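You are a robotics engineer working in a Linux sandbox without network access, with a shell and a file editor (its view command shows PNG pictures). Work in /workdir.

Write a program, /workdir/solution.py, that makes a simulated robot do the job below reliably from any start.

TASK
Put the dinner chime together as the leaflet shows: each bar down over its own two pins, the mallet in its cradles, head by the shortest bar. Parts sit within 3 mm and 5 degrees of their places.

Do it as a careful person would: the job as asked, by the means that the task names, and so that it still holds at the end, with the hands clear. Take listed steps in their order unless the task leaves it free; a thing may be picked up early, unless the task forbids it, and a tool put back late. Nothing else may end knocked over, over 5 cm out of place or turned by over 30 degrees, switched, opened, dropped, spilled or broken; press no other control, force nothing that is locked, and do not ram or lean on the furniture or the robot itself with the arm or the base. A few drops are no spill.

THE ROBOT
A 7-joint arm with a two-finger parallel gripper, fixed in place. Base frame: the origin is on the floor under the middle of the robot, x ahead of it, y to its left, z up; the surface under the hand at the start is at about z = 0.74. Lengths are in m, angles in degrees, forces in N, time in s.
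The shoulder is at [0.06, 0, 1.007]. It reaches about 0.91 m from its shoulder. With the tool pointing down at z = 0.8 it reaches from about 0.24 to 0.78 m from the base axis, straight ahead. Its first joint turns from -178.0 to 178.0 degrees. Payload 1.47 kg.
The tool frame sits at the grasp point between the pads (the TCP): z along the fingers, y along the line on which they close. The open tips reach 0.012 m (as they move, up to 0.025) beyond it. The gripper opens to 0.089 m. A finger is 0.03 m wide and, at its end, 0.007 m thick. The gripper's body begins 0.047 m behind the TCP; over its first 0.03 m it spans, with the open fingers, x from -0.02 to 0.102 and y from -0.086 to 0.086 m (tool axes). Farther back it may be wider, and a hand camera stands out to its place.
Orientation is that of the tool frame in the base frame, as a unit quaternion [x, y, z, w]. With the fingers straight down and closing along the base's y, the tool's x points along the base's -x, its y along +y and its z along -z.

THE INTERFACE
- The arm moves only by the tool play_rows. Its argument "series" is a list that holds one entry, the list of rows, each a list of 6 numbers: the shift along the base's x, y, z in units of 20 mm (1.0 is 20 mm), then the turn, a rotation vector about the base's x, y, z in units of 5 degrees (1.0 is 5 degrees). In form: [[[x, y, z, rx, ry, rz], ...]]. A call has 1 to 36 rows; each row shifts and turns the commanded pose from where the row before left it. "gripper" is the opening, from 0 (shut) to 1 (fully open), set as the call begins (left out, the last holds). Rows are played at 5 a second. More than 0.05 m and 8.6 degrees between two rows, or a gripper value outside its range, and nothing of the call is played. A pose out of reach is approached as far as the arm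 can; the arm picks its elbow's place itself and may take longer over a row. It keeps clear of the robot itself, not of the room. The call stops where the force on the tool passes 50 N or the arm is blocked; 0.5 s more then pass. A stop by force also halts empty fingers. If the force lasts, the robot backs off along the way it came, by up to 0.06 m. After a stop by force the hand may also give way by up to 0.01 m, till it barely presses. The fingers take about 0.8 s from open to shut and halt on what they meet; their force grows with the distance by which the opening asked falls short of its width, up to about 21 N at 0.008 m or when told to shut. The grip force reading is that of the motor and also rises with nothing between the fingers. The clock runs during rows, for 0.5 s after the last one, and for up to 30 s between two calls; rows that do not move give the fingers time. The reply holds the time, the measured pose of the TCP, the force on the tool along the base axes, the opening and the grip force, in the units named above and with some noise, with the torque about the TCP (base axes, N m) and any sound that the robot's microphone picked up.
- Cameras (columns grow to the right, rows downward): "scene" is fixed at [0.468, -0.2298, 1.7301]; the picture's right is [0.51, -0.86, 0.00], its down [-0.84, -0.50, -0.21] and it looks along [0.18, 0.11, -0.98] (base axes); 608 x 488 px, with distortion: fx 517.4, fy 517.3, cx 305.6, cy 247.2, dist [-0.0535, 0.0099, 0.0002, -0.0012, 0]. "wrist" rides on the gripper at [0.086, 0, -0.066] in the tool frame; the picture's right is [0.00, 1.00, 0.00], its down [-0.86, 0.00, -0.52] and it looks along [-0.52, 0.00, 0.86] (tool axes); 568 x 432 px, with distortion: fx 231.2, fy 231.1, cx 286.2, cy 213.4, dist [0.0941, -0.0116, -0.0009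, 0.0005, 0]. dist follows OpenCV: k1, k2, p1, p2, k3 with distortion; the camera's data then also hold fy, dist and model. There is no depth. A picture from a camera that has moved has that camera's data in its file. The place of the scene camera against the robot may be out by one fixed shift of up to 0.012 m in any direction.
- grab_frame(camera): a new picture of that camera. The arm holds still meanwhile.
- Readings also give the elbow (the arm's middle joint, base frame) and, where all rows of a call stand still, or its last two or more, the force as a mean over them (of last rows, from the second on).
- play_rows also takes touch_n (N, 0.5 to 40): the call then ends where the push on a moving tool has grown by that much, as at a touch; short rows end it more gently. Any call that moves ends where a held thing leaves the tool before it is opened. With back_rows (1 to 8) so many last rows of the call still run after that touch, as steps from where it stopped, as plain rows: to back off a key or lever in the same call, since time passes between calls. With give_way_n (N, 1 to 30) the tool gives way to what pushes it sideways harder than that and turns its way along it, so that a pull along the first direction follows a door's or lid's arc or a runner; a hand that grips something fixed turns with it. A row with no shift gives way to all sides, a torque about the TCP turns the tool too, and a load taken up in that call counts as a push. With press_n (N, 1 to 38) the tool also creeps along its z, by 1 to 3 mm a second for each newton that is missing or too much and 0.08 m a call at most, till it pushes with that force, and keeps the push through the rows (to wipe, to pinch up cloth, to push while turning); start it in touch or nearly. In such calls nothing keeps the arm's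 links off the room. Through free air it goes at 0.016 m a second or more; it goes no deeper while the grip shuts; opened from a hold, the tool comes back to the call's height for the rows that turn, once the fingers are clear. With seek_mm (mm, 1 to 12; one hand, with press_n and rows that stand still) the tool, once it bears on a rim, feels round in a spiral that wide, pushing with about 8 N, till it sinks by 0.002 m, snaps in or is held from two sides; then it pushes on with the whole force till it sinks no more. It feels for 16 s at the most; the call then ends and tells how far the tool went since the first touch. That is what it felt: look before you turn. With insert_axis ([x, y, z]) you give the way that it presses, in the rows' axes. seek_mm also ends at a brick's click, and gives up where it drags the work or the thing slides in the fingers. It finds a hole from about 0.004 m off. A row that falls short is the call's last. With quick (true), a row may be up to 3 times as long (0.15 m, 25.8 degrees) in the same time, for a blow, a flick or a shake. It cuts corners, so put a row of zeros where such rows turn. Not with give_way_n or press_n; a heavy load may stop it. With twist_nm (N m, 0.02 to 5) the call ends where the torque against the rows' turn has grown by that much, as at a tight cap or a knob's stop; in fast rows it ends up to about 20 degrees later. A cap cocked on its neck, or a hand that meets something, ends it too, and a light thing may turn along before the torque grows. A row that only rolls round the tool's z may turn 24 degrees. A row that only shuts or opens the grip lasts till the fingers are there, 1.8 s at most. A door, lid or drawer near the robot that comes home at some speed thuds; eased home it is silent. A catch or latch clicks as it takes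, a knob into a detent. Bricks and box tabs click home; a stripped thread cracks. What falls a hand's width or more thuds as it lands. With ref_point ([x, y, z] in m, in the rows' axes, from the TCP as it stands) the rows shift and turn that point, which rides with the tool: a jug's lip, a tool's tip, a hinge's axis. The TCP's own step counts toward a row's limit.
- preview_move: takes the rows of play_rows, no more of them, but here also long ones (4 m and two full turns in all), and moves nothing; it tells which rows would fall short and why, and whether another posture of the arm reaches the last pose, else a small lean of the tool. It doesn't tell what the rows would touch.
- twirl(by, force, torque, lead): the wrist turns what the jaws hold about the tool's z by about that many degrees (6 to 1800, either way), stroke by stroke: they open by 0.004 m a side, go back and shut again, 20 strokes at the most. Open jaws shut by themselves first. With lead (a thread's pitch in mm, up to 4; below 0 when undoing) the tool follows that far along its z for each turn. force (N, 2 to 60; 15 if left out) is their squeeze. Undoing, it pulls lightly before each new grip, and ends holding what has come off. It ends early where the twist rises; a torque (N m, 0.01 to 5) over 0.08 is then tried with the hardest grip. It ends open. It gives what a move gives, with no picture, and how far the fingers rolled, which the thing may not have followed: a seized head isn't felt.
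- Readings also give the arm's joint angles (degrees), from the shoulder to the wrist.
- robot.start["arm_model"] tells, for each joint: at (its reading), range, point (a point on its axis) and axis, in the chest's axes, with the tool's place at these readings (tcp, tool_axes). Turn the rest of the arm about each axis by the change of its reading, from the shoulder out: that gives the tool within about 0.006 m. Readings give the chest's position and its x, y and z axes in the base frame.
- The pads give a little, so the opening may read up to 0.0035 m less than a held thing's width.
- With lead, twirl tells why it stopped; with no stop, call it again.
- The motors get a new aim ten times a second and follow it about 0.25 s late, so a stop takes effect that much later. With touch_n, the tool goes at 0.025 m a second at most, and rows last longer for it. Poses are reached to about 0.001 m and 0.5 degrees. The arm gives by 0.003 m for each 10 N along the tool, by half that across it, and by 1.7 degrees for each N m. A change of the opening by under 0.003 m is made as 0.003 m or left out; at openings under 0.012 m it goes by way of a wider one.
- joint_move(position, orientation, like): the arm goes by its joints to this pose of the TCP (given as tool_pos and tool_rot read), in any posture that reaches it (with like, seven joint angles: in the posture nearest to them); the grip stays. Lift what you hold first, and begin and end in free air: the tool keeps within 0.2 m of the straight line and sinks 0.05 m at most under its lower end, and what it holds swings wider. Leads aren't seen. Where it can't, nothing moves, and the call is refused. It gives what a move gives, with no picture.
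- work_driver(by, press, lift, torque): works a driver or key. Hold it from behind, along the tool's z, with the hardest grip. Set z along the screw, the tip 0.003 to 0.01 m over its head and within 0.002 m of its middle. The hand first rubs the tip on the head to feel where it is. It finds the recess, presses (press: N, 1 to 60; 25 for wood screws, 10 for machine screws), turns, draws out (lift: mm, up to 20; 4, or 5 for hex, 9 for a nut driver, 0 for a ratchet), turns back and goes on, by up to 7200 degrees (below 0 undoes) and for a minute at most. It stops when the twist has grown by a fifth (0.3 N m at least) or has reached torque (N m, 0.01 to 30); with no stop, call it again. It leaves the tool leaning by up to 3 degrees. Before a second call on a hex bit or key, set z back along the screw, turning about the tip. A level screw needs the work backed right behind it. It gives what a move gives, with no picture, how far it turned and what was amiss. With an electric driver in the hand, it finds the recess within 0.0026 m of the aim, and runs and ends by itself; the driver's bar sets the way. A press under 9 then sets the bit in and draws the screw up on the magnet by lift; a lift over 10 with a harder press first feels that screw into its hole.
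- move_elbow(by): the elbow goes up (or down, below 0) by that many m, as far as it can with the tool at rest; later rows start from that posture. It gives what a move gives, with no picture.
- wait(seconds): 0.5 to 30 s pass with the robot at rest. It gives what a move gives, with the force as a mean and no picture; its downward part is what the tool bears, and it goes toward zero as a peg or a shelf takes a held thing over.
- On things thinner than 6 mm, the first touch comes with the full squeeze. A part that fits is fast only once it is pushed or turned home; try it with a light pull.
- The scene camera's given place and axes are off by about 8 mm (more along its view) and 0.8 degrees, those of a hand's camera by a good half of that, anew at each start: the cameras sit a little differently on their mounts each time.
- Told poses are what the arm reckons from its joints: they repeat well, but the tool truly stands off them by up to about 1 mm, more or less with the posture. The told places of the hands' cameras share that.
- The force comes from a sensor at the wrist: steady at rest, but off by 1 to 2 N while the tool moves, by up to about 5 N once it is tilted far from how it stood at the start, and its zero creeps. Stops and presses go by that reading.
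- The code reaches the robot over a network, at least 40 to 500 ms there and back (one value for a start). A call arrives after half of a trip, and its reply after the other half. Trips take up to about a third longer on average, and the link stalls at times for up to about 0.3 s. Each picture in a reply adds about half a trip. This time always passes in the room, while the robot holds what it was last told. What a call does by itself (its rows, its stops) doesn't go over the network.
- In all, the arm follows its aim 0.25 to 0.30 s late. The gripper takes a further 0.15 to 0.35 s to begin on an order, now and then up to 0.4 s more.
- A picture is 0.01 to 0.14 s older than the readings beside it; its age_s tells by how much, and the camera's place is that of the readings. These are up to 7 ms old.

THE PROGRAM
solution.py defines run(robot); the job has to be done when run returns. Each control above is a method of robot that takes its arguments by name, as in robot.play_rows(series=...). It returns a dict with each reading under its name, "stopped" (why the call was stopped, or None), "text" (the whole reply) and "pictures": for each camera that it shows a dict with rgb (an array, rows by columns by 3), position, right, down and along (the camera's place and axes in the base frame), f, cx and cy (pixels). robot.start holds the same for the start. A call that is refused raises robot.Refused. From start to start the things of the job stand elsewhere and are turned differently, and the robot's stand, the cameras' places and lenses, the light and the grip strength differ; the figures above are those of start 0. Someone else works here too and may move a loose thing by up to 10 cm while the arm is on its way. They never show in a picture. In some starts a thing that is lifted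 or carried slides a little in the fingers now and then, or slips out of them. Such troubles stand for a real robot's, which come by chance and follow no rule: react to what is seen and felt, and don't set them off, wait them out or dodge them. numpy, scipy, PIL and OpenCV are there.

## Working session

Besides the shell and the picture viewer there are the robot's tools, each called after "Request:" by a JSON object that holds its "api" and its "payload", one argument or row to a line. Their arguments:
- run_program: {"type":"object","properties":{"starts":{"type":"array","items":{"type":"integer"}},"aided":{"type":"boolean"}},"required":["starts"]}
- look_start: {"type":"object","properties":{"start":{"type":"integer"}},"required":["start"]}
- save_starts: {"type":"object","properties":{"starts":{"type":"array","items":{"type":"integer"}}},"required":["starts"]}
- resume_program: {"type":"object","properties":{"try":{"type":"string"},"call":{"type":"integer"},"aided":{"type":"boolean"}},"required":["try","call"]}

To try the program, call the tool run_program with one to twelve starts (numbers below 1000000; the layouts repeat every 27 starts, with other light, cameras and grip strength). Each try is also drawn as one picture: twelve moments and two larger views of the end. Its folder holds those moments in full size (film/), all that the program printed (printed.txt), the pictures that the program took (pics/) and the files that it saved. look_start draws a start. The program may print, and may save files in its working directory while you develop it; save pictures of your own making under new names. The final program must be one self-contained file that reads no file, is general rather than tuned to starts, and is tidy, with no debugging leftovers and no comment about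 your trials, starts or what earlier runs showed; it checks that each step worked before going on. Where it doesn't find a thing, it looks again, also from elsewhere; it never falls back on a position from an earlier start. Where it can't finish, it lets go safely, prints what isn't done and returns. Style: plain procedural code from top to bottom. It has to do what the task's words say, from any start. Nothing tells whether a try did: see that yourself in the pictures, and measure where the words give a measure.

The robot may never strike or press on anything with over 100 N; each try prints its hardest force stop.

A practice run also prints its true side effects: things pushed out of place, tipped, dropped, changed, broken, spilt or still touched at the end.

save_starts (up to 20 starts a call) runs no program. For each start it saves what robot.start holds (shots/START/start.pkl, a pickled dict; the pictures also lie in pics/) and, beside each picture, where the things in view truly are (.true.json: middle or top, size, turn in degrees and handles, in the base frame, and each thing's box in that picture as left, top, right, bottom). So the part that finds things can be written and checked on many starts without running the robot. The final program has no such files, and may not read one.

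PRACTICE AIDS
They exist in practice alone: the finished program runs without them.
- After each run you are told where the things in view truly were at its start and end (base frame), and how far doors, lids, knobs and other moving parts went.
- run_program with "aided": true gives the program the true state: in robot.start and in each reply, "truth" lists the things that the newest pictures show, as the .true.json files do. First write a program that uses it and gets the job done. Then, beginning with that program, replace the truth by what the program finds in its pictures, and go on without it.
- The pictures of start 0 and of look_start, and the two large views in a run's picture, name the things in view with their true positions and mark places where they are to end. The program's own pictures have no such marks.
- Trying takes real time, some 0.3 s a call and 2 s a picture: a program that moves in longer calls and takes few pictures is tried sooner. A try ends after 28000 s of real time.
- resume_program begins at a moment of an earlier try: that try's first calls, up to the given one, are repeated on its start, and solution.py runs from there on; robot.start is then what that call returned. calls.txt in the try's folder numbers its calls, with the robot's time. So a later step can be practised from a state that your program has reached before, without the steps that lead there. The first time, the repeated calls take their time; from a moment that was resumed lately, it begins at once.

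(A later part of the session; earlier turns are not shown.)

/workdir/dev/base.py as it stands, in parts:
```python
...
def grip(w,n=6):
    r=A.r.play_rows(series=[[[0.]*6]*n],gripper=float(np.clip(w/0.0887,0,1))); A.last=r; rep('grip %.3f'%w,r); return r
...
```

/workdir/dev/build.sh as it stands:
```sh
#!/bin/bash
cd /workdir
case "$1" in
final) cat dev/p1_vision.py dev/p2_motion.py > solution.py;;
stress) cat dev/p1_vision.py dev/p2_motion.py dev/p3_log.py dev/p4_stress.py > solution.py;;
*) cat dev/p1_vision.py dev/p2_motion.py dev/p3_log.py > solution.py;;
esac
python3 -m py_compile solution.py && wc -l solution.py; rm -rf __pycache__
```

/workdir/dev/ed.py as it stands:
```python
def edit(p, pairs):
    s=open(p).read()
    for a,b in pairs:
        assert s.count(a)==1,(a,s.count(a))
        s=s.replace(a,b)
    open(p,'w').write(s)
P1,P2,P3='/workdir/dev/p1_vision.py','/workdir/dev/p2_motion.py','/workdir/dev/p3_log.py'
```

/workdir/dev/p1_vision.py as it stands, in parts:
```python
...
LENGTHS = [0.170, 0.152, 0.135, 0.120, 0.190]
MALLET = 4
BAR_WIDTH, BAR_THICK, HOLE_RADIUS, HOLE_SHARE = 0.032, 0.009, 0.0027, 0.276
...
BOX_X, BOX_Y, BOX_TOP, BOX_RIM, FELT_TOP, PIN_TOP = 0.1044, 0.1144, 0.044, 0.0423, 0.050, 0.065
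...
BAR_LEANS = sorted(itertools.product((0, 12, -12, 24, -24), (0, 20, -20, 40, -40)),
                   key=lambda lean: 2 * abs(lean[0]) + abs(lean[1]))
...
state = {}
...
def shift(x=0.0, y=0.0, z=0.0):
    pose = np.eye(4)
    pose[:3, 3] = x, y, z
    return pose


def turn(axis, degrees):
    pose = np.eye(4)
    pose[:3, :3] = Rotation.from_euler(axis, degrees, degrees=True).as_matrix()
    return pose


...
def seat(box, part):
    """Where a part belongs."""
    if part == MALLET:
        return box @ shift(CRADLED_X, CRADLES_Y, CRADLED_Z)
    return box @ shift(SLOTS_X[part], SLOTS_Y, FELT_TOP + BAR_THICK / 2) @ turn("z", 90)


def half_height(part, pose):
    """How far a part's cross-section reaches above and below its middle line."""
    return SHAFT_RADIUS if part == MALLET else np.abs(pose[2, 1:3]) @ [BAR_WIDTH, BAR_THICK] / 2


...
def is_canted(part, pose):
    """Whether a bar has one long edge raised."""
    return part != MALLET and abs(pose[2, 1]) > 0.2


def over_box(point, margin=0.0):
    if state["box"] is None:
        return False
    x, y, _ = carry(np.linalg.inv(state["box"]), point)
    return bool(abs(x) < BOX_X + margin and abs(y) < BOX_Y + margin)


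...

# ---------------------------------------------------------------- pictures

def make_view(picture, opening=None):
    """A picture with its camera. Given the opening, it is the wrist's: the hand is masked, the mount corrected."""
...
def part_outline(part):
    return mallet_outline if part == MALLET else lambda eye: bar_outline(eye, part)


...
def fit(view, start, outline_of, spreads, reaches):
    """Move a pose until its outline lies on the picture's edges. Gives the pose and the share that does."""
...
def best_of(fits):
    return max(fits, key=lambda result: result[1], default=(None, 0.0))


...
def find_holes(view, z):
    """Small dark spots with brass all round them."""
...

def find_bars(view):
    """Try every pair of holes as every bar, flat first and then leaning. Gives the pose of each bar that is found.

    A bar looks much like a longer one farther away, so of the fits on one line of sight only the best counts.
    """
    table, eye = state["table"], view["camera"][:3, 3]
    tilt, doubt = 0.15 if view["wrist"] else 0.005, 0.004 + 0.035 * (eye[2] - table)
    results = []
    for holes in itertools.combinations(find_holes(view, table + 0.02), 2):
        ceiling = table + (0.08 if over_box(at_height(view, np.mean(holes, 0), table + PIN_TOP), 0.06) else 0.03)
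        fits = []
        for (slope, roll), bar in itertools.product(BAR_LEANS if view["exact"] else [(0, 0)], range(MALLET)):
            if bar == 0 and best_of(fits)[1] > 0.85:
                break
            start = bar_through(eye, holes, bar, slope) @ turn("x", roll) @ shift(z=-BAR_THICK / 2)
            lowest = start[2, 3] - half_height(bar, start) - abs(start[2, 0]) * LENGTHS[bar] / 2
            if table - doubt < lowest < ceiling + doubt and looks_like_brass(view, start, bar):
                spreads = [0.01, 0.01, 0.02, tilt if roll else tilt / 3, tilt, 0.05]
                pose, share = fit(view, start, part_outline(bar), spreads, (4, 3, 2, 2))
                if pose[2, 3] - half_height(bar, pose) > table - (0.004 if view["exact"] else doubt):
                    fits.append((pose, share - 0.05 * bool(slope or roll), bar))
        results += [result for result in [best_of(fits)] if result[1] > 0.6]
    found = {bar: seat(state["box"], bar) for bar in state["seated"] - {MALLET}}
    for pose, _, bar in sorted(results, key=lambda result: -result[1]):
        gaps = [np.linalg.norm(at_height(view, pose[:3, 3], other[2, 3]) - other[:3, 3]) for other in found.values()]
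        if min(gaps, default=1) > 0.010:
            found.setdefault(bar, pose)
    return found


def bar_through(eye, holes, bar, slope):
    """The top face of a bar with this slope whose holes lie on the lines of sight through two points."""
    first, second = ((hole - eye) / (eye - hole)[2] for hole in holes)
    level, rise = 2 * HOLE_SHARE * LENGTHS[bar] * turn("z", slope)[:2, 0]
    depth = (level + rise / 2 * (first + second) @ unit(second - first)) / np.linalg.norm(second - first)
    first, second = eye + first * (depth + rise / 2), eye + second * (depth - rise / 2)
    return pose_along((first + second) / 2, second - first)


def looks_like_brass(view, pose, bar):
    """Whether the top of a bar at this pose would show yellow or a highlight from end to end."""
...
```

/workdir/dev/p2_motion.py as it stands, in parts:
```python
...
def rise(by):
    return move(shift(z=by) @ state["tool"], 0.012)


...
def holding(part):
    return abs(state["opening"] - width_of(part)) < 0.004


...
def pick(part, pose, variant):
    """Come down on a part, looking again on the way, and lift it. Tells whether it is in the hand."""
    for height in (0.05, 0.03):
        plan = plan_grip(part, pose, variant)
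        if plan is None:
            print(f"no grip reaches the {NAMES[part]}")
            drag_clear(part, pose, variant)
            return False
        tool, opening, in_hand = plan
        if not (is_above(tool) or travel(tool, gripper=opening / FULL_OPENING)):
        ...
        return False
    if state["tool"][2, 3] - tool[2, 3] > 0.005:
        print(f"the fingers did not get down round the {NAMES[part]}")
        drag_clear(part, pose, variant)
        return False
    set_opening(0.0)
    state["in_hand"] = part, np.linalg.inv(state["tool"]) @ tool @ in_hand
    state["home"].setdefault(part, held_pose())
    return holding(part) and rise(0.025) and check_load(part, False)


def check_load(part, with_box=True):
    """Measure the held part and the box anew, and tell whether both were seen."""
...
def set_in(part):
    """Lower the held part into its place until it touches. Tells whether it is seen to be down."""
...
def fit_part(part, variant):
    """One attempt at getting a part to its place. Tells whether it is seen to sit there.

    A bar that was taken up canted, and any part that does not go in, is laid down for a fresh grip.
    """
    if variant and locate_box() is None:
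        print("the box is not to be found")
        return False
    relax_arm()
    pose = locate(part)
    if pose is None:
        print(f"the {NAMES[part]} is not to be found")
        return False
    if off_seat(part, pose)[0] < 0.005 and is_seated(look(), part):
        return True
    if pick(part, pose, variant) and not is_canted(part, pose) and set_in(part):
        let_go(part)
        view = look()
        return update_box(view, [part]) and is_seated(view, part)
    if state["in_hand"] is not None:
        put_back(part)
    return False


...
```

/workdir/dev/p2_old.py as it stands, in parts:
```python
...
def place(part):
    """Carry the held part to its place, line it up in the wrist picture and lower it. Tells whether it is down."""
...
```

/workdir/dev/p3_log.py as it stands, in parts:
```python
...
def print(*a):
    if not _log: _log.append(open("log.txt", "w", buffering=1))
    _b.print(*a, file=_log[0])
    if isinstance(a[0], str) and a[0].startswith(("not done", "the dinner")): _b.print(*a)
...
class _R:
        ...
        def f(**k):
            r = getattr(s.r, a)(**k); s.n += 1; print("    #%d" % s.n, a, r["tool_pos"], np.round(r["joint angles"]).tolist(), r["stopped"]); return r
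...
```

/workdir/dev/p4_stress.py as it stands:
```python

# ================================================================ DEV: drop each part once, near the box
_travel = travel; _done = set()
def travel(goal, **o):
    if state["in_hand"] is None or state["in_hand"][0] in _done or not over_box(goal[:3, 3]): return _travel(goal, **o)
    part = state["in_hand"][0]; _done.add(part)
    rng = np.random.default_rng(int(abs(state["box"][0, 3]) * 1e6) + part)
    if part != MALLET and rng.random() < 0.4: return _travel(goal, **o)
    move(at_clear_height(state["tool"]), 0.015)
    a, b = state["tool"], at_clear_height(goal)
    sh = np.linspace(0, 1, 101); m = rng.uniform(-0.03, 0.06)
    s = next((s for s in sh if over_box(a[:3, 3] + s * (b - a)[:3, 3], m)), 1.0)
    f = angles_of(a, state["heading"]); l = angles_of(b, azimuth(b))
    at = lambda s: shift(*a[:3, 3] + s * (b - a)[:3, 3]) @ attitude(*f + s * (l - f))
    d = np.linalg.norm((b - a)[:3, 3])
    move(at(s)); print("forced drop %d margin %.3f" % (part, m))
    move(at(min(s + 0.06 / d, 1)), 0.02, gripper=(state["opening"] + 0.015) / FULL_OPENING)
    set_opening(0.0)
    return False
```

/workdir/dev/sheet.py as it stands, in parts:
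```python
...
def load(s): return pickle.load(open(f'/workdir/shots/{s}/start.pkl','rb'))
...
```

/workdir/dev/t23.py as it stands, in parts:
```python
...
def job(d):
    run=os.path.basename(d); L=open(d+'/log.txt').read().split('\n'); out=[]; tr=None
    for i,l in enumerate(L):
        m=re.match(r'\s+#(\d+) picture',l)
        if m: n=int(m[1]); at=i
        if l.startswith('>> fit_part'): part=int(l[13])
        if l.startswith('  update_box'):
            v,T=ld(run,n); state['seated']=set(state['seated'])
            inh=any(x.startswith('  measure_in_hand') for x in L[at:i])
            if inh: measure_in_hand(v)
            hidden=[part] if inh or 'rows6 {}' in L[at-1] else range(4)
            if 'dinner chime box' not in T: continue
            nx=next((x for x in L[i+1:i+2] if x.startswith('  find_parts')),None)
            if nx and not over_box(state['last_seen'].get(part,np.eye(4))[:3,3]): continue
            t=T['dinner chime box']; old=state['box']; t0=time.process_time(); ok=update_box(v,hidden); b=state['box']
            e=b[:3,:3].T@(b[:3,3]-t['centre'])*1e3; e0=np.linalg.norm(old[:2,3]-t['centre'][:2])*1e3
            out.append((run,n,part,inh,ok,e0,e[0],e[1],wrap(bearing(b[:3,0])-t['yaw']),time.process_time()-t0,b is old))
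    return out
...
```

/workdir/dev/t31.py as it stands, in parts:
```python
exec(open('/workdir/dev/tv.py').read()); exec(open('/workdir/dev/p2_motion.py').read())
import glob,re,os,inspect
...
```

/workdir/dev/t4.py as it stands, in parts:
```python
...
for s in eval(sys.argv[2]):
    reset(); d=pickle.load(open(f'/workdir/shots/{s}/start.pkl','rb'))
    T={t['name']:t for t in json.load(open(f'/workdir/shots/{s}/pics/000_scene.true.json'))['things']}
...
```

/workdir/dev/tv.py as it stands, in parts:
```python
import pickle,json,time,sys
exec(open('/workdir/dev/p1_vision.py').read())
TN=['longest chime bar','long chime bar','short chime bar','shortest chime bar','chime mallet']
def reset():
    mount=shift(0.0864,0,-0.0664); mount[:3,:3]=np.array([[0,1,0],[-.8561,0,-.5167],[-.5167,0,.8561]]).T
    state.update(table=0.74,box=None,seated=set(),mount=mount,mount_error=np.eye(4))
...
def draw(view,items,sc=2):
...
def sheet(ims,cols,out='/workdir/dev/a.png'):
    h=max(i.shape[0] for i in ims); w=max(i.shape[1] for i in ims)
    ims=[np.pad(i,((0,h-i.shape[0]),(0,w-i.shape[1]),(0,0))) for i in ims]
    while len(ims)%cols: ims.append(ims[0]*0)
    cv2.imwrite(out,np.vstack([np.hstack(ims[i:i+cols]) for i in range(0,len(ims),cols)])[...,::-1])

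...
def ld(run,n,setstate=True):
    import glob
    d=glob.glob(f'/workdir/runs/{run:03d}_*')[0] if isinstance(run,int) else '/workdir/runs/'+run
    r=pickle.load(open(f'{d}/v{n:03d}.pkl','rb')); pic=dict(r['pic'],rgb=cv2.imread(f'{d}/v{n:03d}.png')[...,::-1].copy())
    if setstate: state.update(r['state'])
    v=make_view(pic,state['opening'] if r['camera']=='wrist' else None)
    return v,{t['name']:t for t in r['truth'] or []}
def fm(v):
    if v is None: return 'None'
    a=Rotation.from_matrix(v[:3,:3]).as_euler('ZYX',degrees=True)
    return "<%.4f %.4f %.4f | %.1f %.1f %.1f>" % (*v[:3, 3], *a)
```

```bash
cd /workdir && cat > /tmp/e2.py <<'E'
exec(open('/workdir/dev/ed.py').read())
edit(P1,[('''            if bar == 0 and best_of(fits)[1] > 0.85:
''','''            if bar == 0 and best_of(fits)[1] > 0.8:
'''),('''                if pose[2, 3] - half_height(bar, pose) > table - (0.004 if view["exact"] else doubt):
                    fits.append((pose, share - 0.05 * bool(slope or roll), bar))
        results += [result for result in [best_of(fits)] if result[1] > 0.6]
''','''                sunk = pose[2, 3] - half_height(bar, pose) < table - (0.004 if view["exact"] else doubt)
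                if share > (0.65 if slope or roll else 0.6) and not sunk:
                    fits.append((pose, share - 0.12 * bool(slope or roll), bar))
        if fits:
            results.append(best_of(fits))
''')])
edit(P2,[('''    """Come down on a part, looking again on the way, and lift it. Tells whether it is in the hand."""''',
'''    """Come down on a part, looking again on the way, and lift it. Tells whether it is well in the hand.

    A bar that was taken up canted is not: it has to be laid down for a fresh grip.
    """'''),
('''    return holding(part) and rise(0.025) and check_load(part, False)
''','''    return holding(part) and rise(0.025) and check_load(part, False) and not is_canted(part, pose)
'''),
('''    """One attempt at getting a part to its place. Tells whether it is seen to sit there.

    A bar that was taken up canted, and any part that does not go in, is laid down for a fresh grip.
    """
''','''    """One attempt at getting a part to its place, or else laying it down. Tells whether it is seen to sit there."""
'''),
('''    if pick(part, pose, variant) and not is_canted(part, pose) and set_in(part):''','''    if pick(part, pose, variant) and set_in(part):''')])
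E
python3 /tmp/e2.py; dev/build.sh; sed -i "s/^VAR=.*/VAR={'new':src}/" dev/t31.py; OMP_NUM_THREADS=1 timeout 575 python3 dev/t31.py 011_ 012_ 013_ 016_ 020_; python3 -c "
import pickle
for r in pickle.load(open('/tmp/t31.pkl','rb')):
    e=r[4]['new']
    if e is None or e[0]>5 or abs(e[1]-min(r[3][2],180-r[3][2]))>9: print(r)"
```

```text
1212 solution.py
120
new flat 47 missed 1 pos>5mm 3 tilt err >4,>8,>12: [np.int64(20), np.int64(4), np.int64(2)]
new tilted 73 missed 1 pos>5mm 1 tilt err >4,>8,>12: [np.int64(13), np.int64(4), np.int64(3)]
('011_start0', 125, 2, ([0.674, -0.33, 0.744], 86.0, 180), {'new': (np.float64(2.033377921505381), np.float64(13.01945669608381))})
('011_start26', 97, 2, ([0.594, -0.321, 0.748], 80.0, 169), {'new': (np.float64(2.071539401457054), np.float64(1.5739334209743887))})
('011_start26', 164, 3, ([0.585, -0.041, 0.744], -80.0, 0), {'new': (np.float64(3.3508500237693797), np.float64(21.57821361486709))})
('011_start27', 115, 2, ([0.692, -0.403, 0.782], -86.0, 0), {'new': (np.float64(89.94569942828176), np.float64(4.470268115884199))})
('012_start1', 155, 2, ([0.635, -0.348, 0.744], 92.0, 180), {'new': (np.float64(2.2645747166014423), np.float64(13.388295809397302))})
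('012_start10', 35, 0, ([0.634, -0.331, 0.75], 69.0, 157), {'new': (np.float64(1.5191788408093951), np.float64(7.928310515100215))})
('012_start10', 143, 2, ([0.574, -0.402, 0.781], -94.0, 0), {'new': (np.float64(84.92178967836773), np.float64(7.840313941915876))})
('012_start12', 112, 2, ([0.662, -0.544, 0.781], -87.0, 0), {'new': (np.float64(88.96309487553468), np.float64(9.598890547501776))})
('012_start13', 181, 3, ([0.698, -0.085, 0.744], -93.0, 0), {'new': (np.float64(4.360103169308166), np.float64(14.076920567486768))})
('012_start5', 178, 3, ([0.62, 0.019, 0.756], 127.0, 180), {'new': (np.float64(12.155931925898562), np.float64(3.162629223495183))})
('012_start9', 77, 2, ([0.632, -0.293, 0.799], -77.0, 39), {'new': None})
('016_start109', 74, 2, ([0.644, -0.399, 0.756], -101.0, 0), {'new': None})
```

```bash
cd /workdir && cat > dev/t32.py <<'E'
exec(open('/workdir/dev/tv.py').read()); exec(open('/workdir/dev/p2_motion.py').read())
src=open('/workdir/dev/p1_vision.py').read()
src=src[src.index('def find_bars'):src.index('def bar_through')]
exec(src.replace("        if fits:\n","        if fits: print([(b,round(s,2),fm(p)) for p,s,b in sorted(fits,key=lambda f:-f[1])[:3]])\n        if fits:\n"))
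ims=[]
for run,n in (('012_start9',77),('016_start109',74)):
    v,T=ld(run,n); f=find_bars(v); print({k:fm(p) for k,p in f.items()},{k:(t['centre'],t['tilt']) for k,t in T.items() if 'bar' in k})
    ims.append(draw(v,[(p,part_outline(k)) for k,p in f.items()]))
sheet(ims,2)
E
python3 dev/t32.py
```

```text
[(0, np.float64(0.81), '<0.6185 -0.2956 0.7499 | -165.9 2.2 1.4>')]
[(0, np.float64(0.94), '<0.6821 -0.1677 0.7952 | 177.4 -0.2 -0.4>')]
[(0, np.float64(0.81), '<0.6796 -0.2084 0.7732 | 177.4 -0.8 0.3>'), (1, np.float64(0.73), '<0.6801 -0.2143 0.7958 | 177.3 -0.8 -1.2>')]
{0: '<0.6810 -0.1685 0.7947 | -2.7 -0.0 0.0>', 1: '<0.6788 -0.2144 0.7947 | -2.7 -0.0 0.0>'} {'longest chime bar': ([0.681, -0.168, 0.794], 0), 'long chime bar': ([0.679, -0.215, 0.794], 0), 'short chime bar': ([0.632, -0.293, 0.799], 39), 'shortest chime bar': ([0.605, 0.07, 0.756], 0), 'right bar rest': ([0.491, -0.461, 0.754], 0), 'left bar rest': ([0.599, 0.035, 0.746], 0)}
[(3, np.float64(0.76), '<0.6468 -0.3979 0.7797 | 169.8 -2.2 -0.4>'), (2, np.float64(0.75), '<0.6442 -0.3989 0.7573 | 169.8 -0.4 -10.1>'), (2, np.float64(0.75), '<0.6440 -0.3991 0.7627 | 169.7 -5.1 5.6>')]
{0: '<0.6247 -0.1257 0.7947 | -2.6 -0.0 -0.0>', 1: '<0.6226 -0.1717 0.7947 | -2.6 -0.0 -0.0>', 3: '<0.6468 -0.3979 0.7797 | 169.8 -2.2 -0.4>'} {'longest chime bar': ([0.625, -0.127, 0.794], 0), 'long chime bar': ([0.623, -0.172, 0.794], 0), 'short chime bar': ([0.644, -0.399, 0.756], 0), 'shortest chime bar': ([0.673, 0.08, 0.756], 0), 'right bar rest': ([0.594, -0.426, 0.754], 0)}
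```

View /workdir/dev/a.png

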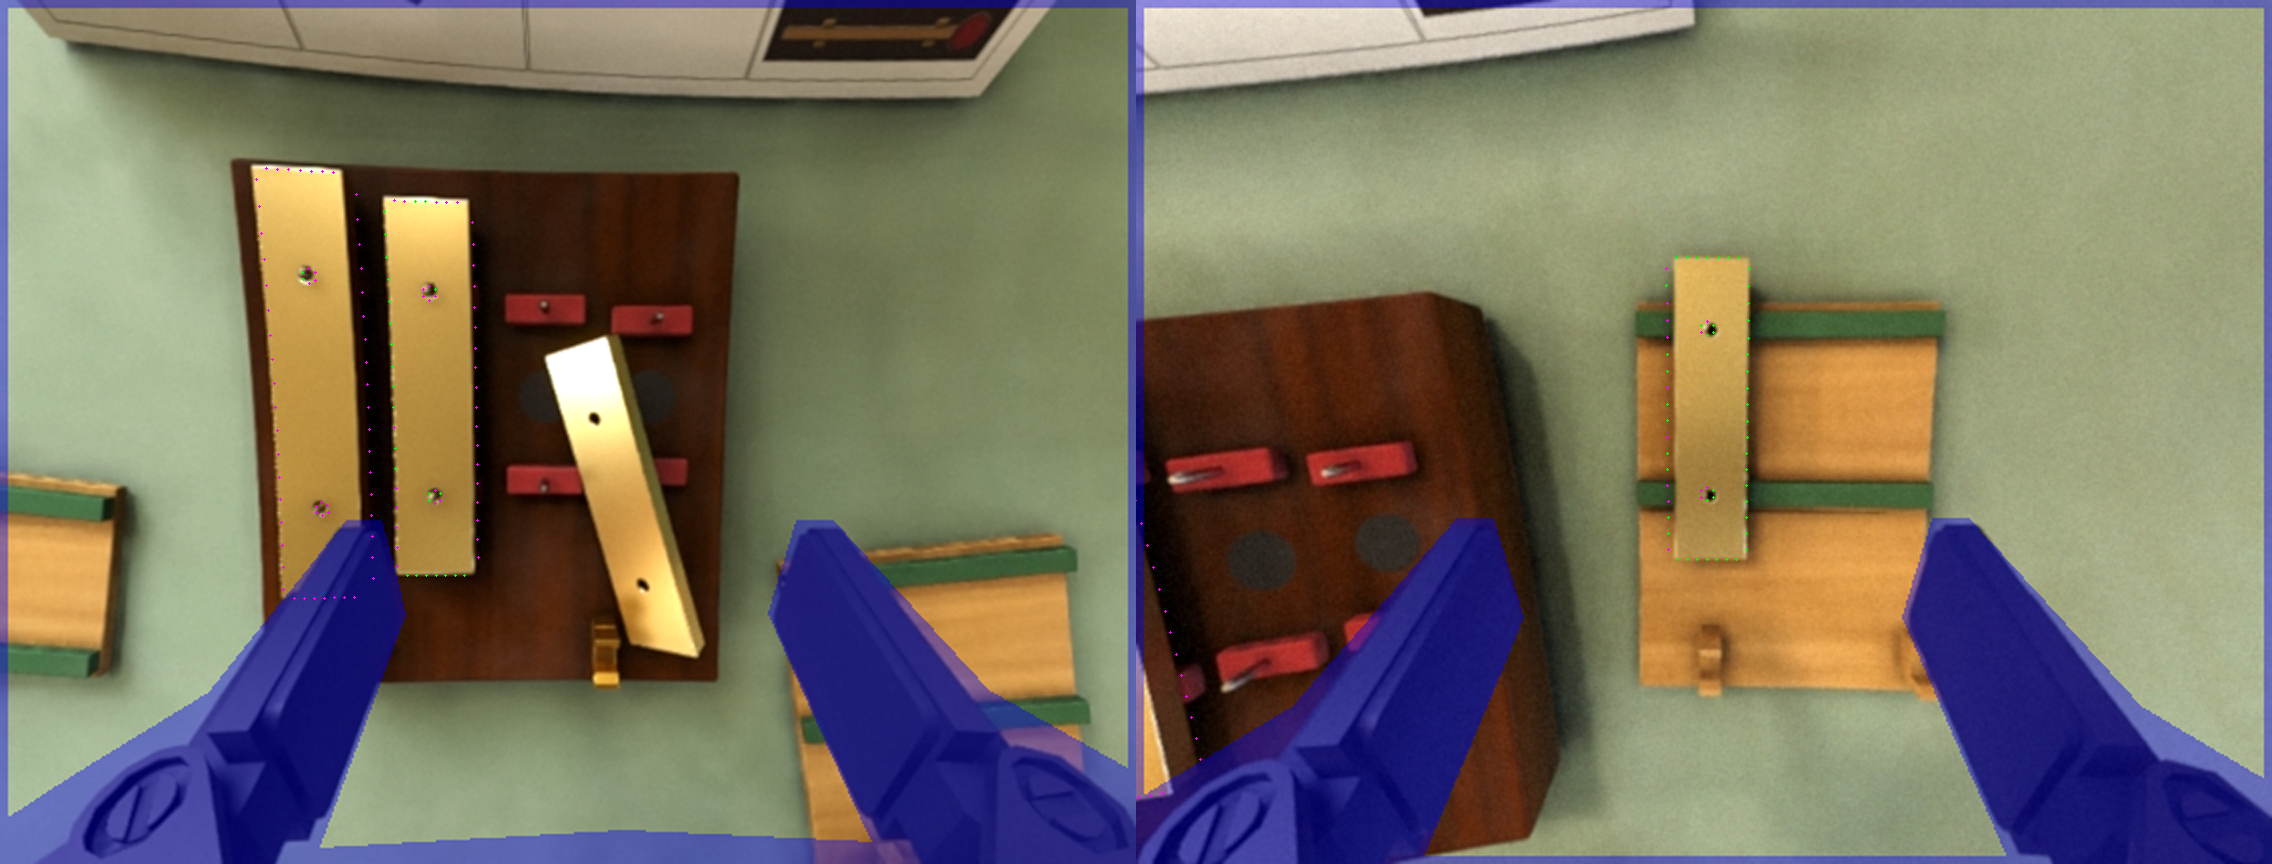

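```bash
cd /workdir && cat > /tmp/e3.py <<'E'
exec(open('/workdir/dev/ed.py').read())
s=open(P1).read()
old=s[s.index('def find_bars'):s.index('    found = {bar: seat(state["box"], bar)')]
new='''def can_lie(pose, bar, doubt):
    """Whether a bar at this pose would lie on the box, a rest or the table: not in them, and not high above."""
    middle = pose[2, 3] - half_height(bar, pose) - state["table"]
    lower_end = middle - abs(pose[2, 0]) * LENGTHS[bar] / 2
    return (middle > BOX_TOP * over_box(pose[:3, 3], -0.01) - doubt and lower_end > -2 * doubt
            and lower_end < (0.08 if over_box(pose[:3, 3], 0.01) else 0.025) + doubt)


def find_bars(view):
    """Try every pair of holes as every bar, flat first and then leaning. Gives the pose of each bar that is found.

    A bar looks much like a longer one farther away, so of the fits on one line of sight only the best counts.
    """
    table, eye = state["table"], view["camera"][:3, 3]
    tilt, doubt = 0.15 if view["wrist"] else 0.005, 0.004 + 0.035 * (eye[2] - table)
    results = []
    for holes in itertools.combinations(find_holes(view, table + 0.02), 2):
        fits = []
        for (slope, roll), bar in itertools.product(BAR_LEANS if view["exact"] else [(0, 0)], range(MALLET)):
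            if bar == 0 and best_of(fits)[1] > 0.8:
                break
            start = bar_through(eye, holes, bar, slope) @ turn("x", roll) @ shift(z=-BAR_THICK / 2)
            if can_lie(start, bar, doubt) and looks_like_brass(view, start, bar):
                spreads = [0.01, 0.01, 0.02, tilt if roll else tilt / 3, tilt, 0.05]
                pose, share = fit(view, start, part_outline(bar), spreads, (4, 3, 2, 2))
                if share > (0.65 if slope or roll else 0.6) and can_lie(pose, bar, 0.005 if view["exact"] else doubt):
                    fits.append((pose, share - 0.12 * bool(slope or roll), bar))
        if fits:
            results.append(best_of(fits))
'''
edit(P1,[(old,new)])
E
python3 /tmp/e3.py; dev/build.sh; python3 dev/t32.py; OMP_NUM_THREADS=1 timeout 575 python3 dev/t31.py 011_ 012_ 013_ 016_ 020_; python3 -c "
import pickle
for r in pickle.load(open('/tmp/t31.pkl','rb')):
    e=r[4]['new']
    if e is None or 50>e[0]>5 or abs(e[1]-min(r[3][2],180-r[3][2]))>9: print(r)"
```

```text
1217 solution.py
[(2, np.float64(0.88), '<0.6325 -0.2926 0.7994 | -165.9 1.9 38.4>')]
[(0, np.float64(0.94), '<0.6821 -0.1677 0.7952 | 177.4 -0.2 -0.4>')]
[(1, np.float64(0.86), '<0.6801 -0.2146 0.7961 | 177.4 -1.0 -2.9>'), (1, np.float64(0.73), '<0.6801 -0.2143 0.7958 | 177.3 -0.8 -1.2>'), (1, np.float64(0.61), '<0.6800 -0.2143 0.7958 | 177.3 -0.7 -0.7>')]
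{0: '<0.6810 -0.1685 0.7947 | -2.7 -0.0 0.0>', 1: '<0.6788 -0.2144 0.7947 | -2.7 -0.0 0.0>', 2: '<0.6325 -0.2926 0.7994 | -165.9 1.9 38.4>'} {'longest chime bar': ([0.681, -0.168, 0.794], 0), 'long chime bar': ([0.679, -0.215, 0.794], 0), 'short chime bar': ([0.632, -0.293, 0.799], 39), 'shortest chime bar': ([0.605, 0.07, 0.756], 0), 'right bar rest': ([0.491, -0.461, 0.754], 0), 'left bar rest': ([0.599, 0.035, 0.746], 0)}
[(2, np.float64(0.75), '<0.6442 -0.3989 0.7573 | 169.8 -0.4 -10.1>'), (2, np.float64(0.75), '<0.6440 -0.3991 0.7627 | 169.7 -5.1 5.6>'), (2, np.float64(0.74), '<0.6437 -0.3989 0.7578 | 169.8 1.4 -0.1>')]
{0: '<0.6247 -0.1257 0.7947 | -2.6 -0.0 -0.0>', 1: '<0.6226 -0.1717 0.7947 | -2.6 -0.0 -0.0>', 2: '<0.6442 -0.3989 0.7573 | 169.8 -0.4 -10.1>'} {'longest chime bar': ([0.625, -0.127, 0.794], 0), 'long chime bar': ([0.623, -0.172, 0.794], 0), 'short chime bar': ([0.644, -0.399, 0.756], 0), 'shortest chime bar': ([0.673, 0.08, 0.756], 0), 'right bar rest': ([0.594, -0.426, 0.754], 0)}
120
new flat 47 missed 0 pos>5mm 3 tilt err >4,>8,>12: [np.int64(21), np.int64(5), np.int64(2)]
new tilted 73 missed 0 pos>5mm 1 tilt err >4,>8,>12: [np.int64(13), np.int64(4), np.int64(3)]
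('011_start0', 125, 2, ([0.674, -0.33, 0.744], 86.0, 180), {'new': (np.float64(2.033377921505381), np.float64(13.01945669608381))})
('011_start26', 97, 2, ([0.594, -0.321, 0.748], 80.0, 169), {'new': (np.float64(2.071539401457054), np.float64(1.5739334209743887))})
('011_start26', 164, 3, ([0.585, -0.041, 0.744], -80.0, 0), {'new': (np.float64(3.3508500237693797), np.float64(21.57821361486709))})
('012_start1', 155, 2, ([0.635, -0.348, 0.744], 92.0, 180), {'new': (np.float64(2.1957514317854083), np.float64(13.504628464496008))})
('012_start10', 35, 0, ([0.634, -0.331, 0.75], 69.0, 157), {'new': (np.float64(1.5191788408093951), np.float64(7.928310515100215))})
('012_start12', 112, 2, ([0.662, -0.544, 0.781], -87.0, 0), {'new': (np.float64(88.96309487553468), np.float64(9.598890547501776))})
('012_start13', 181, 3, ([0.698, -0.085, 0.744], -93.0, 0), {'new': (np.float64(4.360103169308166), np.float64(14.076920567486768))})
('012_start5', 178, 3, ([0.62, 0.019, 0.756], 127.0, 180), {'new': (np.float64(12.155931925898562), np.float64(3.162629223495183))})
('016_start109', 74, 2, ([0.644, -0.399, 0.756], -101.0, 0), {'new': (np.float64(1.2830472299787645), np.float64(10.060347400960403))})
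```

```bash
cd /workdir && ls runs/020_start104 | grep -v '^v' ; OMP_NUM_THREADS=1 timeout 575 python3 dev/t25.py /tmp/new25.pkl 012_ 013_ 016_ 020_
```

```text
calls.txt
film
film.png
log.txt
pics
printed.txt
solution.py
267 right 775 false 7 sought missed 5
[('012_start1', 38, 1, 424), ('012_start10', 143, 2, 84), ('012_start10', 155, 2, 83), ('012_start12', 112, 2, 88), ('012_start12', 116, 2, 88), ('012_start13', 31, 2, 19), ('012_start5', 178, 3, 12)]
[]
```

```bash
cd /workdir && ls shots | tr '\n' ' '; ls shots/0 shots/0/pics; cat > dev/t33.py <<'E'
exec(open('/workdir/dev/tv.py').read())
import glob,os
old=open('/workdir/runs/020_start104/solution.py').read(); old=old[old.index('def find_bars'):old.index('def bar_through')]
new=open('/workdir/dev/p1_vision.py').read(); new=new[new.index('def find_bars'):new.index('def bar_through')]
c={}
for d in sorted(glob.glob('/workdir/shots/*'))[:60]:
    s=pickle.load(open(d+'/start.pkl','rb')); T=json.load(open(glob.glob(d+'/pics/*scene.true.json')[0]))
    T={t['name']:t for t in (T if isinstance(T,list) else T['things'])}
    reset(); b=T['dinner chime box']; state['box']=shift(*b['centre'][:2],0.74)@turn('z',b['yaw'])
    v=make_view(s['pictures']['scene'])
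    for k,src in (('old',old),('new',new)):
        exec(src); f=find_bars(v)
        for i in range(4):
            if TN[i] not in T: r='hid' if i not in f else 'hid-found'
            else: r='miss' if i not in f else 'ok' if np.linalg.norm(f[i][:2,3]-T[TN[i]]['centre'][:2])<0.035 else 'false'
            c[k,r]=c.get((k,r),0)+1
print(sorted(c.items()))
E
timeout 570 python3 dev/t33.py
```

```text
0 1 10 11 12 13 14 15 16 17 18 19 2 20 21 22 23 24 25 26 27 28 29 3 30 31 32 33 34 35 36 37 38 39 4 5 6 7 8 9 shots/0:
pics
start.pkl

shots/0/pics:
000_scene.json
000_scene.png
000_scene.true.json
000_wrist.json
000_wrist.png
000_wrist.true.json
[(('new', 'false'), 2), (('new', 'miss'), 12), (('new', 'ok'), 146), (('old', 'false'), 2), (('old', 'miss'), 12), (('old', 'ok'), 146)]
```

```bash
cd /workdir && dev/build.sh final && python3 - <<'E'
import ast,re
s=open('solution.py').read(); t=ast.parse(s)
names=[n.id for a in t.body if isinstance(a,ast.Assign) for x in a.targets for n in ast.walk(x) if isinstance(n,ast.Name)]+[f.name for f in t.body if isinstance(f,ast.FunctionDef)]
print('unused',[n for n in names if len(re.findall(r'\b'+n+r'\b',s))<2])
print('long',[i+1 for i,l in enumerate(s.split('\n')) if len(l)>120 or l!=l.rstrip()])
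for f in t.body:
    if isinstance(f,ast.FunctionDef):
        st={n.id for n in ast.walk(f) if isinstance(n,ast.Name) and isinstance(n.ctx,ast.Store)}|{a.arg for a in f.args.args}
        ld={n.id for n in ast.walk(f) if isinstance(n,ast.Name) and isinstance(n.ctx,ast.Load)}
        if st-ld-{'_'}: print(f.name,st-ld)
print(re.findall(r'open\(|truth|pickle|imwrite|TODO|debug',s))
E
grep -n '#' solution.py | cut -c1-130
```

```text
1156 solution.py
unused ['run']
long []
[]
14:# The parts, in metres.
26:# Heights of the mallet's head and tail: at rest on the table or in cradles, and leaning on something.
31:# Slope and roll with which a bar may lie after a fall, the likeliest first.
35:# The arm and the hand.
44:# Colour mixes that fall off across an edge, from inside to outside; ANY takes every change of colour.
50:# ---------------------------------------------------------------- geometry
132:# ---------------------------------------------------------------- pictures
209:# ---------------------------------------------------------------- fitting outlines to pictures
210:# An outline is a table with one row for each point: place, tangent, outward normal, colour mix, least contrast.
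383:# ---------------------------------------------------------------- finding things anywhere in a picture
547:# ---------------------------------------------------------------- moving the arm
706:# ---------------------------------------------------------------- looking for things
856:# ---------------------------------------------------------------- planning grips
970:# ---------------------------------------------------------------- picking and placing
```

Request:
{"api": "run_program", "payload": {
  "starts": [200,201,202,203,204,205,206,207,208,209,210,211]
}}

```text
start 200: the program ran to its end; ended at 213 s after 133 calls; force stops 0; side effects: none; picture: runs/021_start200/film.png
truly, at the start (base frame, m): dinner chime box middle [0.698, -0.171, 0.772], turned 83.0 degrees; longest chime bar middle [0.718, -0.446, 0.756], turned -79.0 degrees; long chime bar middle [0.664, 0.039, 0.756], turned -111.0 degrees; short chime bar middle [0.704, -0.377, 0.756], turned -79.0 degrees; shortest chime bar middle [0.689, 0.104, 0.756], turned -111.0 degrees; chime mallet middle [0.442, -0.486, 0.75], turned -105.0 degrees; right bar rest middle [0.667, -0.421, 0.754], turned -79.0 degrees
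truly, at the end (base frame, m): dinner chime box middle [0.698, -0.171, 0.772], turned 83.0 degrees; longest chime bar middle [0.67, -0.237, 0.794], turned -97.0 degrees; long chime bar middle [0.676, -0.191, 0.794], turned -98.0 degrees; short chime bar middle [0.682, -0.147, 0.794], turned -97.0 degrees; shortest chime bar middle [0.688, -0.1, 0.794], turned -97.0 degrees; chime mallet middle [0.79, -0.183, 0.8], turned 83.0 degrees
the dinner chime is together

start 201: the program ran to its end; ended at 229 s after 139 calls; force stops 0; side effects: none; picture: runs/021_start201/film.png
truly, at the start (base frame, m): dinner chime box middle [0.569, -0.333, 0.772], turned 90.0 degrees; longest chime bar middle [0.673, -0.608, 0.756], turned -79.0 degrees; long chime bar middle [0.484, -0.165, 0.756], turned -93.0 degrees; short chime bar middle [0.659, -0.54, 0.756], turned -79.0 degrees; shortest chime bar middle [0.488, -0.095, 0.756], turned -93.0 degrees; chime mallet middle [0.404, -0.603, 0.75], turned 67.0 degrees; left bar rest middle [0.486, -0.13, 0.746], turned -93.0 degrees
truly, at the end (base frame, m): dinner chime box middle [0.569, -0.333, 0.772], turned 90.0 degrees; longest chime bar middle [0.55, -0.403, 0.794], turned -90.0 degrees; long chime bar middle [0.55, -0.356, 0.794], turned -90.0 degrees; short chime bar middle [0.549, -0.31, 0.794], turned -90.0 degrees; shortest chime bar middle [0.549, -0.264, 0.794], turned -90.0 degrees; chime mallet middle [0.662, -0.333, 0.8], turned 90.0 degrees
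the dinner chime is together

start 202: the program ran to its end; ended at 254 s after 141 calls; force stops 0; side effects: none; picture: runs/021_start202/film.png
truly, at the start (base frame, m): dinner chime box middle [0.662, -0.231, 0.772], turned 0.0 degrees; longest chime bar middle [0.675, -0.478, 0.756], turned -92.0 degrees; long chime bar middle [0.588, -0.049, 0.756], turned -69.0 degrees; short chime bar middle [0.677, -0.408, 0.756], turned -92.0 degrees; shortest chime bar middle [0.563, 0.017, 0.756], turned -69.0 degrees; chime mallet middle [0.557, -0.458, 0.763], turned -92.0 degrees; right bar rest middle [0.631, -0.441, 0.754], turned -92.0 degrees
truly, at the end (base frame, m): dinner chime box middle [0.662, -0.231, 0.772], turned 0.0 degrees; longest chime bar middle [0.593, -0.211, 0.794], turned -180.0 degrees; long chime bar middle [0.64, -0.212, 0.794], turned -180.0 degrees; short chime bar middle [0.685, -0.211, 0.794], turned -180.0 degrees; shortest chime bar middle [0.732, -0.211, 0.794], turned 180.0 degrees; chime mallet middle [0.663, -0.323, 0.8], turned 0.0 degrees
the dinner chime is together

start 203: the program ran to its end; ended at 265 s after 154 calls; force stops 0; side effects: none; picture: runs/021_start203/film.png
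truly, at the start (base frame, m): dinner chime box middle [0.492, -0.166, 0.772], turned 90.0 degrees; longest chime bar middle [0.67, -0.458, 0.756], turned -114.0 degrees; long chime bar middle [0.709, -0.11, 0.756], turned -83.0 degrees; short chime bar middle [0.699, -0.395, 0.756], turned -114.0 degrees; shortest chime bar middle [0.7, -0.041, 0.756], turned -83.0 degrees; chime mallet middle [0.368, -0.391, 0.75], turned -66.0 degrees; left bar rest middle [0.704, -0.075, 0.746], turned -83.0 degrees
truly, at the end (base frame, m): dinner chime box middle [0.492, -0.166, 0.772], turned 90.0 degrees; longest chime bar middle [0.473, -0.236, 0.794], turned -90.0 degrees; long chime bar middle [0.473, -0.189, 0.794], turned -90.0 degrees; short chime bar middle [0.473, -0.144, 0.794], turned -90.0 degrees; shortest chime bar middle [0.473, -0.097, 0.794], turned -90.0 degrees; chime mallet middle [0.585, -0.167, 0.8], turned 90.0 degrees
the dinner chime is together

start 204: the program ran to its end; ended at 267 s after 137 calls; force stops 0; side effects: none; picture: runs/021_start204/film.png
truly, at the start (base frame, m): dinner chime box middle [0.612, -0.172, 0.772], turned -95.0 degrees; longest chime bar middle [0.741, -0.466, 0.756], turned -82.0 degrees; long chime bar middle [0.632, 0.034, 0.756], turned -61.0 degrees; short chime bar middle [0.732, -0.396, 0.756], turned -82.0 degrees; shortest chime bar middle [0.598, 0.095, 0.756], turned -61.0 degrees; chime mallet middle [0.377, -0.342, 0.75], turned -32.0 degrees; left bar rest middle [0.615, 0.064, 0.746], turned -61.0 degrees
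truly, at the end (base frame, m): dinner chime box middle [0.612, -0.172, 0.772], turned -95.0 degrees; longest chime bar middle [0.639, -0.105, 0.794], turned -95.0 degrees; long chime bar middle [0.635, -0.151, 0.794], turned -96.0 degrees; short chime bar middle [0.63, -0.197, 0.794], turned -95.0 degrees; shortest chime bar middle [0.627, -0.242, 0.794], turned -95.0 degrees; chime mallet middle [0.52, -0.164, 0.8], turned -95.0 degrees
the dinner chime is together

start 205: the program ran to its end; ended at 223 s after 133 calls; force stops 0; side effects: none; picture: runs/021_start205/film.png
truly, at the start (base frame, m): dinner chime box middle [0.571, -0.234, 0.772], turned 83.0 degrees; longest chime bar middle [0.661, -0.513, 0.756], turned -105.0 degrees; long chime bar middle [0.563, -0.04, 0.756], turned -125.0 degrees; short chime bar middle [0.68, -0.446, 0.756], turned -105.0 degrees; shortest chime bar middle [0.603, 0.017, 0.756], turned -125.0 degrees; chime mallet middle [0.551, -0.467, 0.763], turned -105.0 degrees
truly, at the end (base frame, m): dinner chime box middle [0.571, -0.234, 0.772], turned 83.0 degrees; longest chime bar middle [0.544, -0.3, 0.794], turned -97.0 degrees; long chime bar middle [0.549, -0.254, 0.794], turned -97.0 degrees; short chime bar middle [0.555, -0.209, 0.794], turned -97.0 degrees; shortest chime bar middle [0.561, -0.163, 0.794], turned -97.0 degrees; chime mallet middle [0.663, -0.245, 0.8], turned 83.0 degrees
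the dinner chime is together

start 206: the program ran to its end; ended at 299 s after 184 calls; force stops 0; side effects: none; picture: runs/021_start206/film.png
truly, at the start (base frame, m): dinner chime box middle [0.622, -0.268, 0.772], turned -86.0 degrees; longest chime bar middle [0.71, -0.517, 0.756], turned -93.0 degrees; long chime bar middle [0.662, -0.09, 0.756], turned -90.0 degrees; short chime bar middle [0.714, -0.448, 0.756], turned -93.0 degrees; shortest chime bar middle [0.662, -0.02, 0.756], turned -90.0 degrees; chime mallet middle [0.379, -0.604, 0.75], turned 23.0 degrees; left bar rest middle [0.662, -0.055, 0.746], turned -90.0 degrees; right bar rest middle [0.667, -0.48, 0.754], turned -93.0 degrees
truly, at the end (base frame, m): dinner chime box middle [0.556, -0.245, 0.772], turned -86.0 degrees; longest chime bar middle [0.572, -0.175, 0.794], turned -87.0 degrees; long chime bar middle [0.575, -0.221, 0.794], turned -86.0 degrees; short chime bar middle [0.578, -0.266, 0.794], turned -86.0 degrees; shortest chime bar middle [0.581, -0.313, 0.794], turned -87.0 degrees; chime mallet middle [0.464, -0.251, 0.8], turned -87.0 degrees
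the short bar slipped out of the fingers
no grip reaches the short bar
the mallet slipped out of the fingers
the dinner chime is together

start 207: the program ran to its end; ended at 281 s after 166 calls; force stops 0; side effects: none; picture: runs/021_start207/film.png
truly, at the start (base frame, m): dinner chime box middle [0.639, -0.243, 0.772], turned -89.0 degrees; longest chime bar middle [0.655, -0.495, 0.756], turned -83.0 degrees; long chime bar middle [0.477, -0.064, 0.756], turned -104.0 degrees; short chime bar middle [0.647, -0.426, 0.756], turned -83.0 degrees; shortest chime bar middle [0.493, 0.004, 0.756], turned -104.0 degrees; chime mallet middle [0.44, -0.371, 0.75], turned -108.0 degrees; left bar rest middle [0.485, -0.03, 0.746], turned -104.0 degrees
truly, at the end (base frame, m): dinner chime box middle [0.639, -0.243, 0.772], turned -89.0 degrees; longest chime bar middle [0.658, -0.173, 0.794], turned -89.0 degrees; long chime bar middle [0.659, -0.219, 0.794], turned -89.0 degrees; short chime bar middle [0.66, -0.266, 0.794], turned -90.0 degrees; shortest chime bar middle [0.661, -0.311, 0.794], turned -89.0 degrees; chime mallet middle [0.547, -0.244, 0.8], turned -89.0 degrees
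the long bar slipped out of the fingers
the shortest bar slipped out of the fingers
the dinner chime is together

start 208: the program ran to its end; ended at 268 s after 136 calls; force stops 0; side effects: none; picture: runs/021_start208/film.png
truly, at the start (base frame, m): dinner chime box middle [0.575, -0.274, 0.772], turned -84.0 degrees; longest chime bar middle [0.684, -0.541, 0.756], turned -77.0 degrees; long chime bar middle [0.611, -0.052, 0.756], turned -84.0 degrees; short chime bar middle [0.669, -0.473, 0.756], turned -77.0 degrees; shortest chime bar middle [0.604, 0.018, 0.756], turned -84.0 degrees; chime mallet middle [0.396, -0.491, 0.75], turned -39.0 degrees; left bar rest middle [0.608, -0.017, 0.746], turned -84.0 degrees
truly, at the end (base frame, m): dinner chime box middle [0.575, -0.274, 0.772], turned -84.0 degrees; longest chime bar middle [0.588, -0.202, 0.794], turned -84.0 degrees; long chime bar middle [0.594, -0.249, 0.794], turned -84.0 degrees; short chime bar middle [0.599, -0.295, 0.794], turned -84.0 degrees; shortest chime bar middle [0.602, -0.341, 0.794], turned -84.0 degrees; chime mallet middle [0.483, -0.283, 0.8], turned -84.0 degrees
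the dinner chime is together

start 209: the program ran to its end; ended at 283 s after 170 calls; force stops 0; side effects: none; picture: runs/021_start209/film.png
truly, at the start (base frame, m): dinner chime box middle [0.596, -0.181, 0.772], turned 80.0 degrees; longest chime bar middle [0.623, -0.442, 0.756], turned -74.0 degrees; long chime bar middle [0.705, 0.035, 0.756], turned -65.0 degrees; short chime bar middle [0.603, -0.375, 0.756], turned -74.0 degrees; shortest chime bar middle [0.675, 0.098, 0.756], turned -65.0 degrees; chime mallet middle [0.505, -0.461, 0.763], turned -74.0 degrees; right bar rest middle [0.57, -0.421, 0.754], turned -74.0 degrees
truly, at the end (base frame, m): dinner chime box middle [0.596, -0.181, 0.772], turned 80.0 degrees; longest chime bar middle [0.565, -0.245, 0.794], turned -100.0 degrees; long chime bar middle [0.573, -0.2, 0.794], turned -100.0 degrees; short chime bar middle [0.581, -0.155, 0.794], turned -100.0 degrees; shortest chime bar middle [0.589, -0.11, 0.794], turned -100.0 degrees; chime mallet middle [0.687, -0.197, 0.8], turned 80.0 degrees
the mallet slipped out of the fingers
the dinner chime is together

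start 210: the program ran to its end; ended at 263 s after 131 calls; force stops 0; side effects: none; picture: runs/021_start210/film.png
truly, at the start (base frame, m): dinner chime box middle [0.598, -0.215, 0.772], turned -95.0 degrees; longest chime bar middle [0.724, -0.468, 0.756], turned -62.0 degrees; long chime bar middle [0.636, -0.027, 0.756], turned -55.0 degrees; short chime bar middle [0.691, -0.406, 0.756], turned -62.0 degrees; shortest chime bar middle [0.596, 0.031, 0.756], turned -55.0 degrees; chime mallet middle [0.317, -0.43, 0.75], turned -15.0 degrees
truly, at the end (base frame, m): dinner chime box middle [0.598, -0.215, 0.772], turned -95.0 degrees; longest chime bar middle [0.624, -0.147, 0.794], turned -95.0 degrees; long chime bar middle [0.62, -0.194, 0.794], turned -95.0 degrees; short chime bar middle [0.616, -0.239, 0.794], turned -95.0 degrees; shortest chime bar middle [0.613, -0.286, 0.794], turned -94.0 degrees; chime mallet middle [0.506, -0.207, 0.8], turned -95.0 degrees
the dinner chime is together

start 211: the program ran to its end; ended at 233 s after 131 calls; force stops 0; side effects: none; picture: runs/021_start211/film.png
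truly, at the start (base frame, m): dinner chime box middle [0.671, -0.265, 0.772], turned -86.0 degrees; longest chime bar middle [0.737, -0.545, 0.756], turned -98.0 degrees; long chime bar middle [0.664, -0.082, 0.756], turned -109.0 degrees; short chime bar middle [0.747, -0.475, 0.756], turned -98.0 degrees; shortest chime bar middle [0.686, -0.016, 0.756], turned -109.0 degrees; chime mallet middle [0.435, -0.519, 0.75], turned -68.0 degrees
truly, at the end (base frame, m): dinner chime box middle [0.671, -0.265, 0.772], turned -86.0 degrees; longest chime bar middle [0.687, -0.194, 0.794], turned -86.0 degrees; long chime bar middle [0.69, -0.24, 0.794], turned -86.0 degrees; short chime bar middle [0.693, -0.286, 0.794], turned -86.0 degrees; shortest chime bar middle [0.697, -0.333, 0.794], turned -86.0 degrees; chime mallet middle [0.58, -0.271, 0.8], turned -86.0 degrees
the dinner chime is together
```

```bash
cd /workdir && cat > dev/chk.py <<'E'
import sys,numpy as np
# line: start bx by byaw  then x y yaw for 4 bars and the mallet
for l in sys.stdin:
    v=list(map(float,l.split()))
    if not v: continue
    bx,by,a=v[1:4]; c,s=np.cos(np.radians(a)),np.sin(np.radians(a)); out=[]; worst=0; wa=0
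    for i,(sx,sy) in enumerate([(-.069,.02),(-.023,.02),(.023,.02),(.069,.02),(0,-.092)]):
        x,y,t=v[4+3*i:7+3*i]; e=np.hypot(x-bx-c*sx+s*sy,y-by-s*sx-c*sy)*1e3
        da=(t-a+180)%360-180 if i==4 else (t-a+90)%180-90
        out.append('%.1f'%e); wa=max(wa,abs(da))
    print(int(v[0]),'mm:',*out,' worst turn',wa)
E
python3 dev/chk.py <<'E'
200 .698 -.171 83 .67 -.237 -97 .676 -.191 -98 .682 -.147 -97 .688 -.1 -97 .79 -.183 83
201 .569 -.333 90 .55 -.403 -90 .55 -.356 -90 .549 -.31 -90 .549 -.264 -90 .662 -.333 90
202 .662 -.231 0 .593 -.211 180 .64 -.212 180 .685 -.211 180 .732 -.211 180 .663 -.323 0
203 .492 -.166 90 .473 -.236 -90 .473 -.189 -90 .473 -.144 -90 .473 -.097 -90 .585 -.167 90
204 .612 -.172 -95 .639 -.105 -95 .635 -.151 -96 .63 -.197 -95 .627 -.242 -95 .52 -.164 -95
205 .571 -.234 83 .544 -.3 -97 .549 -.254 -97 .555 -.209 -97 .561 -.163 -97 .663 -.245 83
206 .556 -.245 -86 .572 -.175 -87 .575 -.221 -86 .578 -.266 -86 .581 -.313 -87 .464 -.251 -87
207 .639 -.243 -89 .658 -.173 -89 .659 -.219 -89 .66 -.266 -90 .661 -.311 -89 .547 -.244 -89
208 .575 -.274 -84 .588 -.202 -84 .594 -.249 -84 .599 -.295 -84 .602 -.341 -84 .483 -.283 -84
209 .596 -.181 80 .565 -.245 -100 .573 -.2 -100 .581 -.155 -100 .589 -.11 -100 .687 -.197 80
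210 .598 -.215 -95 .624 -.147 -95 .62 -.194 -95 .616 -.239 -95 .613 -.286 -94 .506 -.207 -95
211 .671 -.265 -86 .687 -.194 -86 .69 -.24 -86 .693 -.286 -86 .697 -.333 -86 .58 -.271 -86
E
ls runs/021_start206/film; cat > dev/ends.py <<'E'
import cv2,glob,sys,numpy as np
ims=[]
for d in sorted(glob.glob('/workdir/runs/'+sys.argv[1]+'*')):
    f=cv2.imread(d+'/film.png'); im=f[600:1000,70:570].copy(); cv2.putText(im,d[-3:],(5,25),0,.8,(255,255,255),2); ims.append(im)
while len(ims)%4: ims.append(ims[0]*0)
cv2.imwrite('/workdir/dev/a.png',np.vstack([np.hstack(ims[i:i+4]) for i in range(0,len(ims),4)]))
E
python3 dev/ends.py 021_; cp solution.py dev/final_021.py
```

```text
200 mm: 0.3 0.8 1.6 1.4 1.0  worst turn 1.0
201 mm: 1.4 1.0 0.0 0.0 1.0  worst turn 0
202 mm: 0.0 1.4 0.0 1.0 1.0  worst turn 0
203 mm: 1.4 1.0 1.4 1.0 1.4  worst turn 0
204 mm: 1.1 1.1 0.4 1.2 0.4  worst turn 1.0
205 mm: 1.3 0.8 1.1 1.4 0.7  worst turn 0
206 mm: 0.9 0.7 0.7 0.6 0.5  worst turn 1.0
207 mm: 0.7 0.8 0.7 1.0 0.6  worst turn 1.0
208 mm: 1.3 1.5 1.7 0.5 0.8  worst turn 0
209 mm: 0.8 0.7 0.7 0.8 0.4  worst turn 0
210 mm: 1.0 0.2 0.7 1.2 0.4  worst turn 1.0
211 mm: 1.2 0.9 0.7 1.4 0.9  worst turn 0
00_0s.png
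01_28s.png
02_48s.png
03_66s.png
04_84s.png
05_102s.png
06_130s.png
07_155s.png
08_183s.png
09_217s.png
10_258s.png
11_299s.png
```

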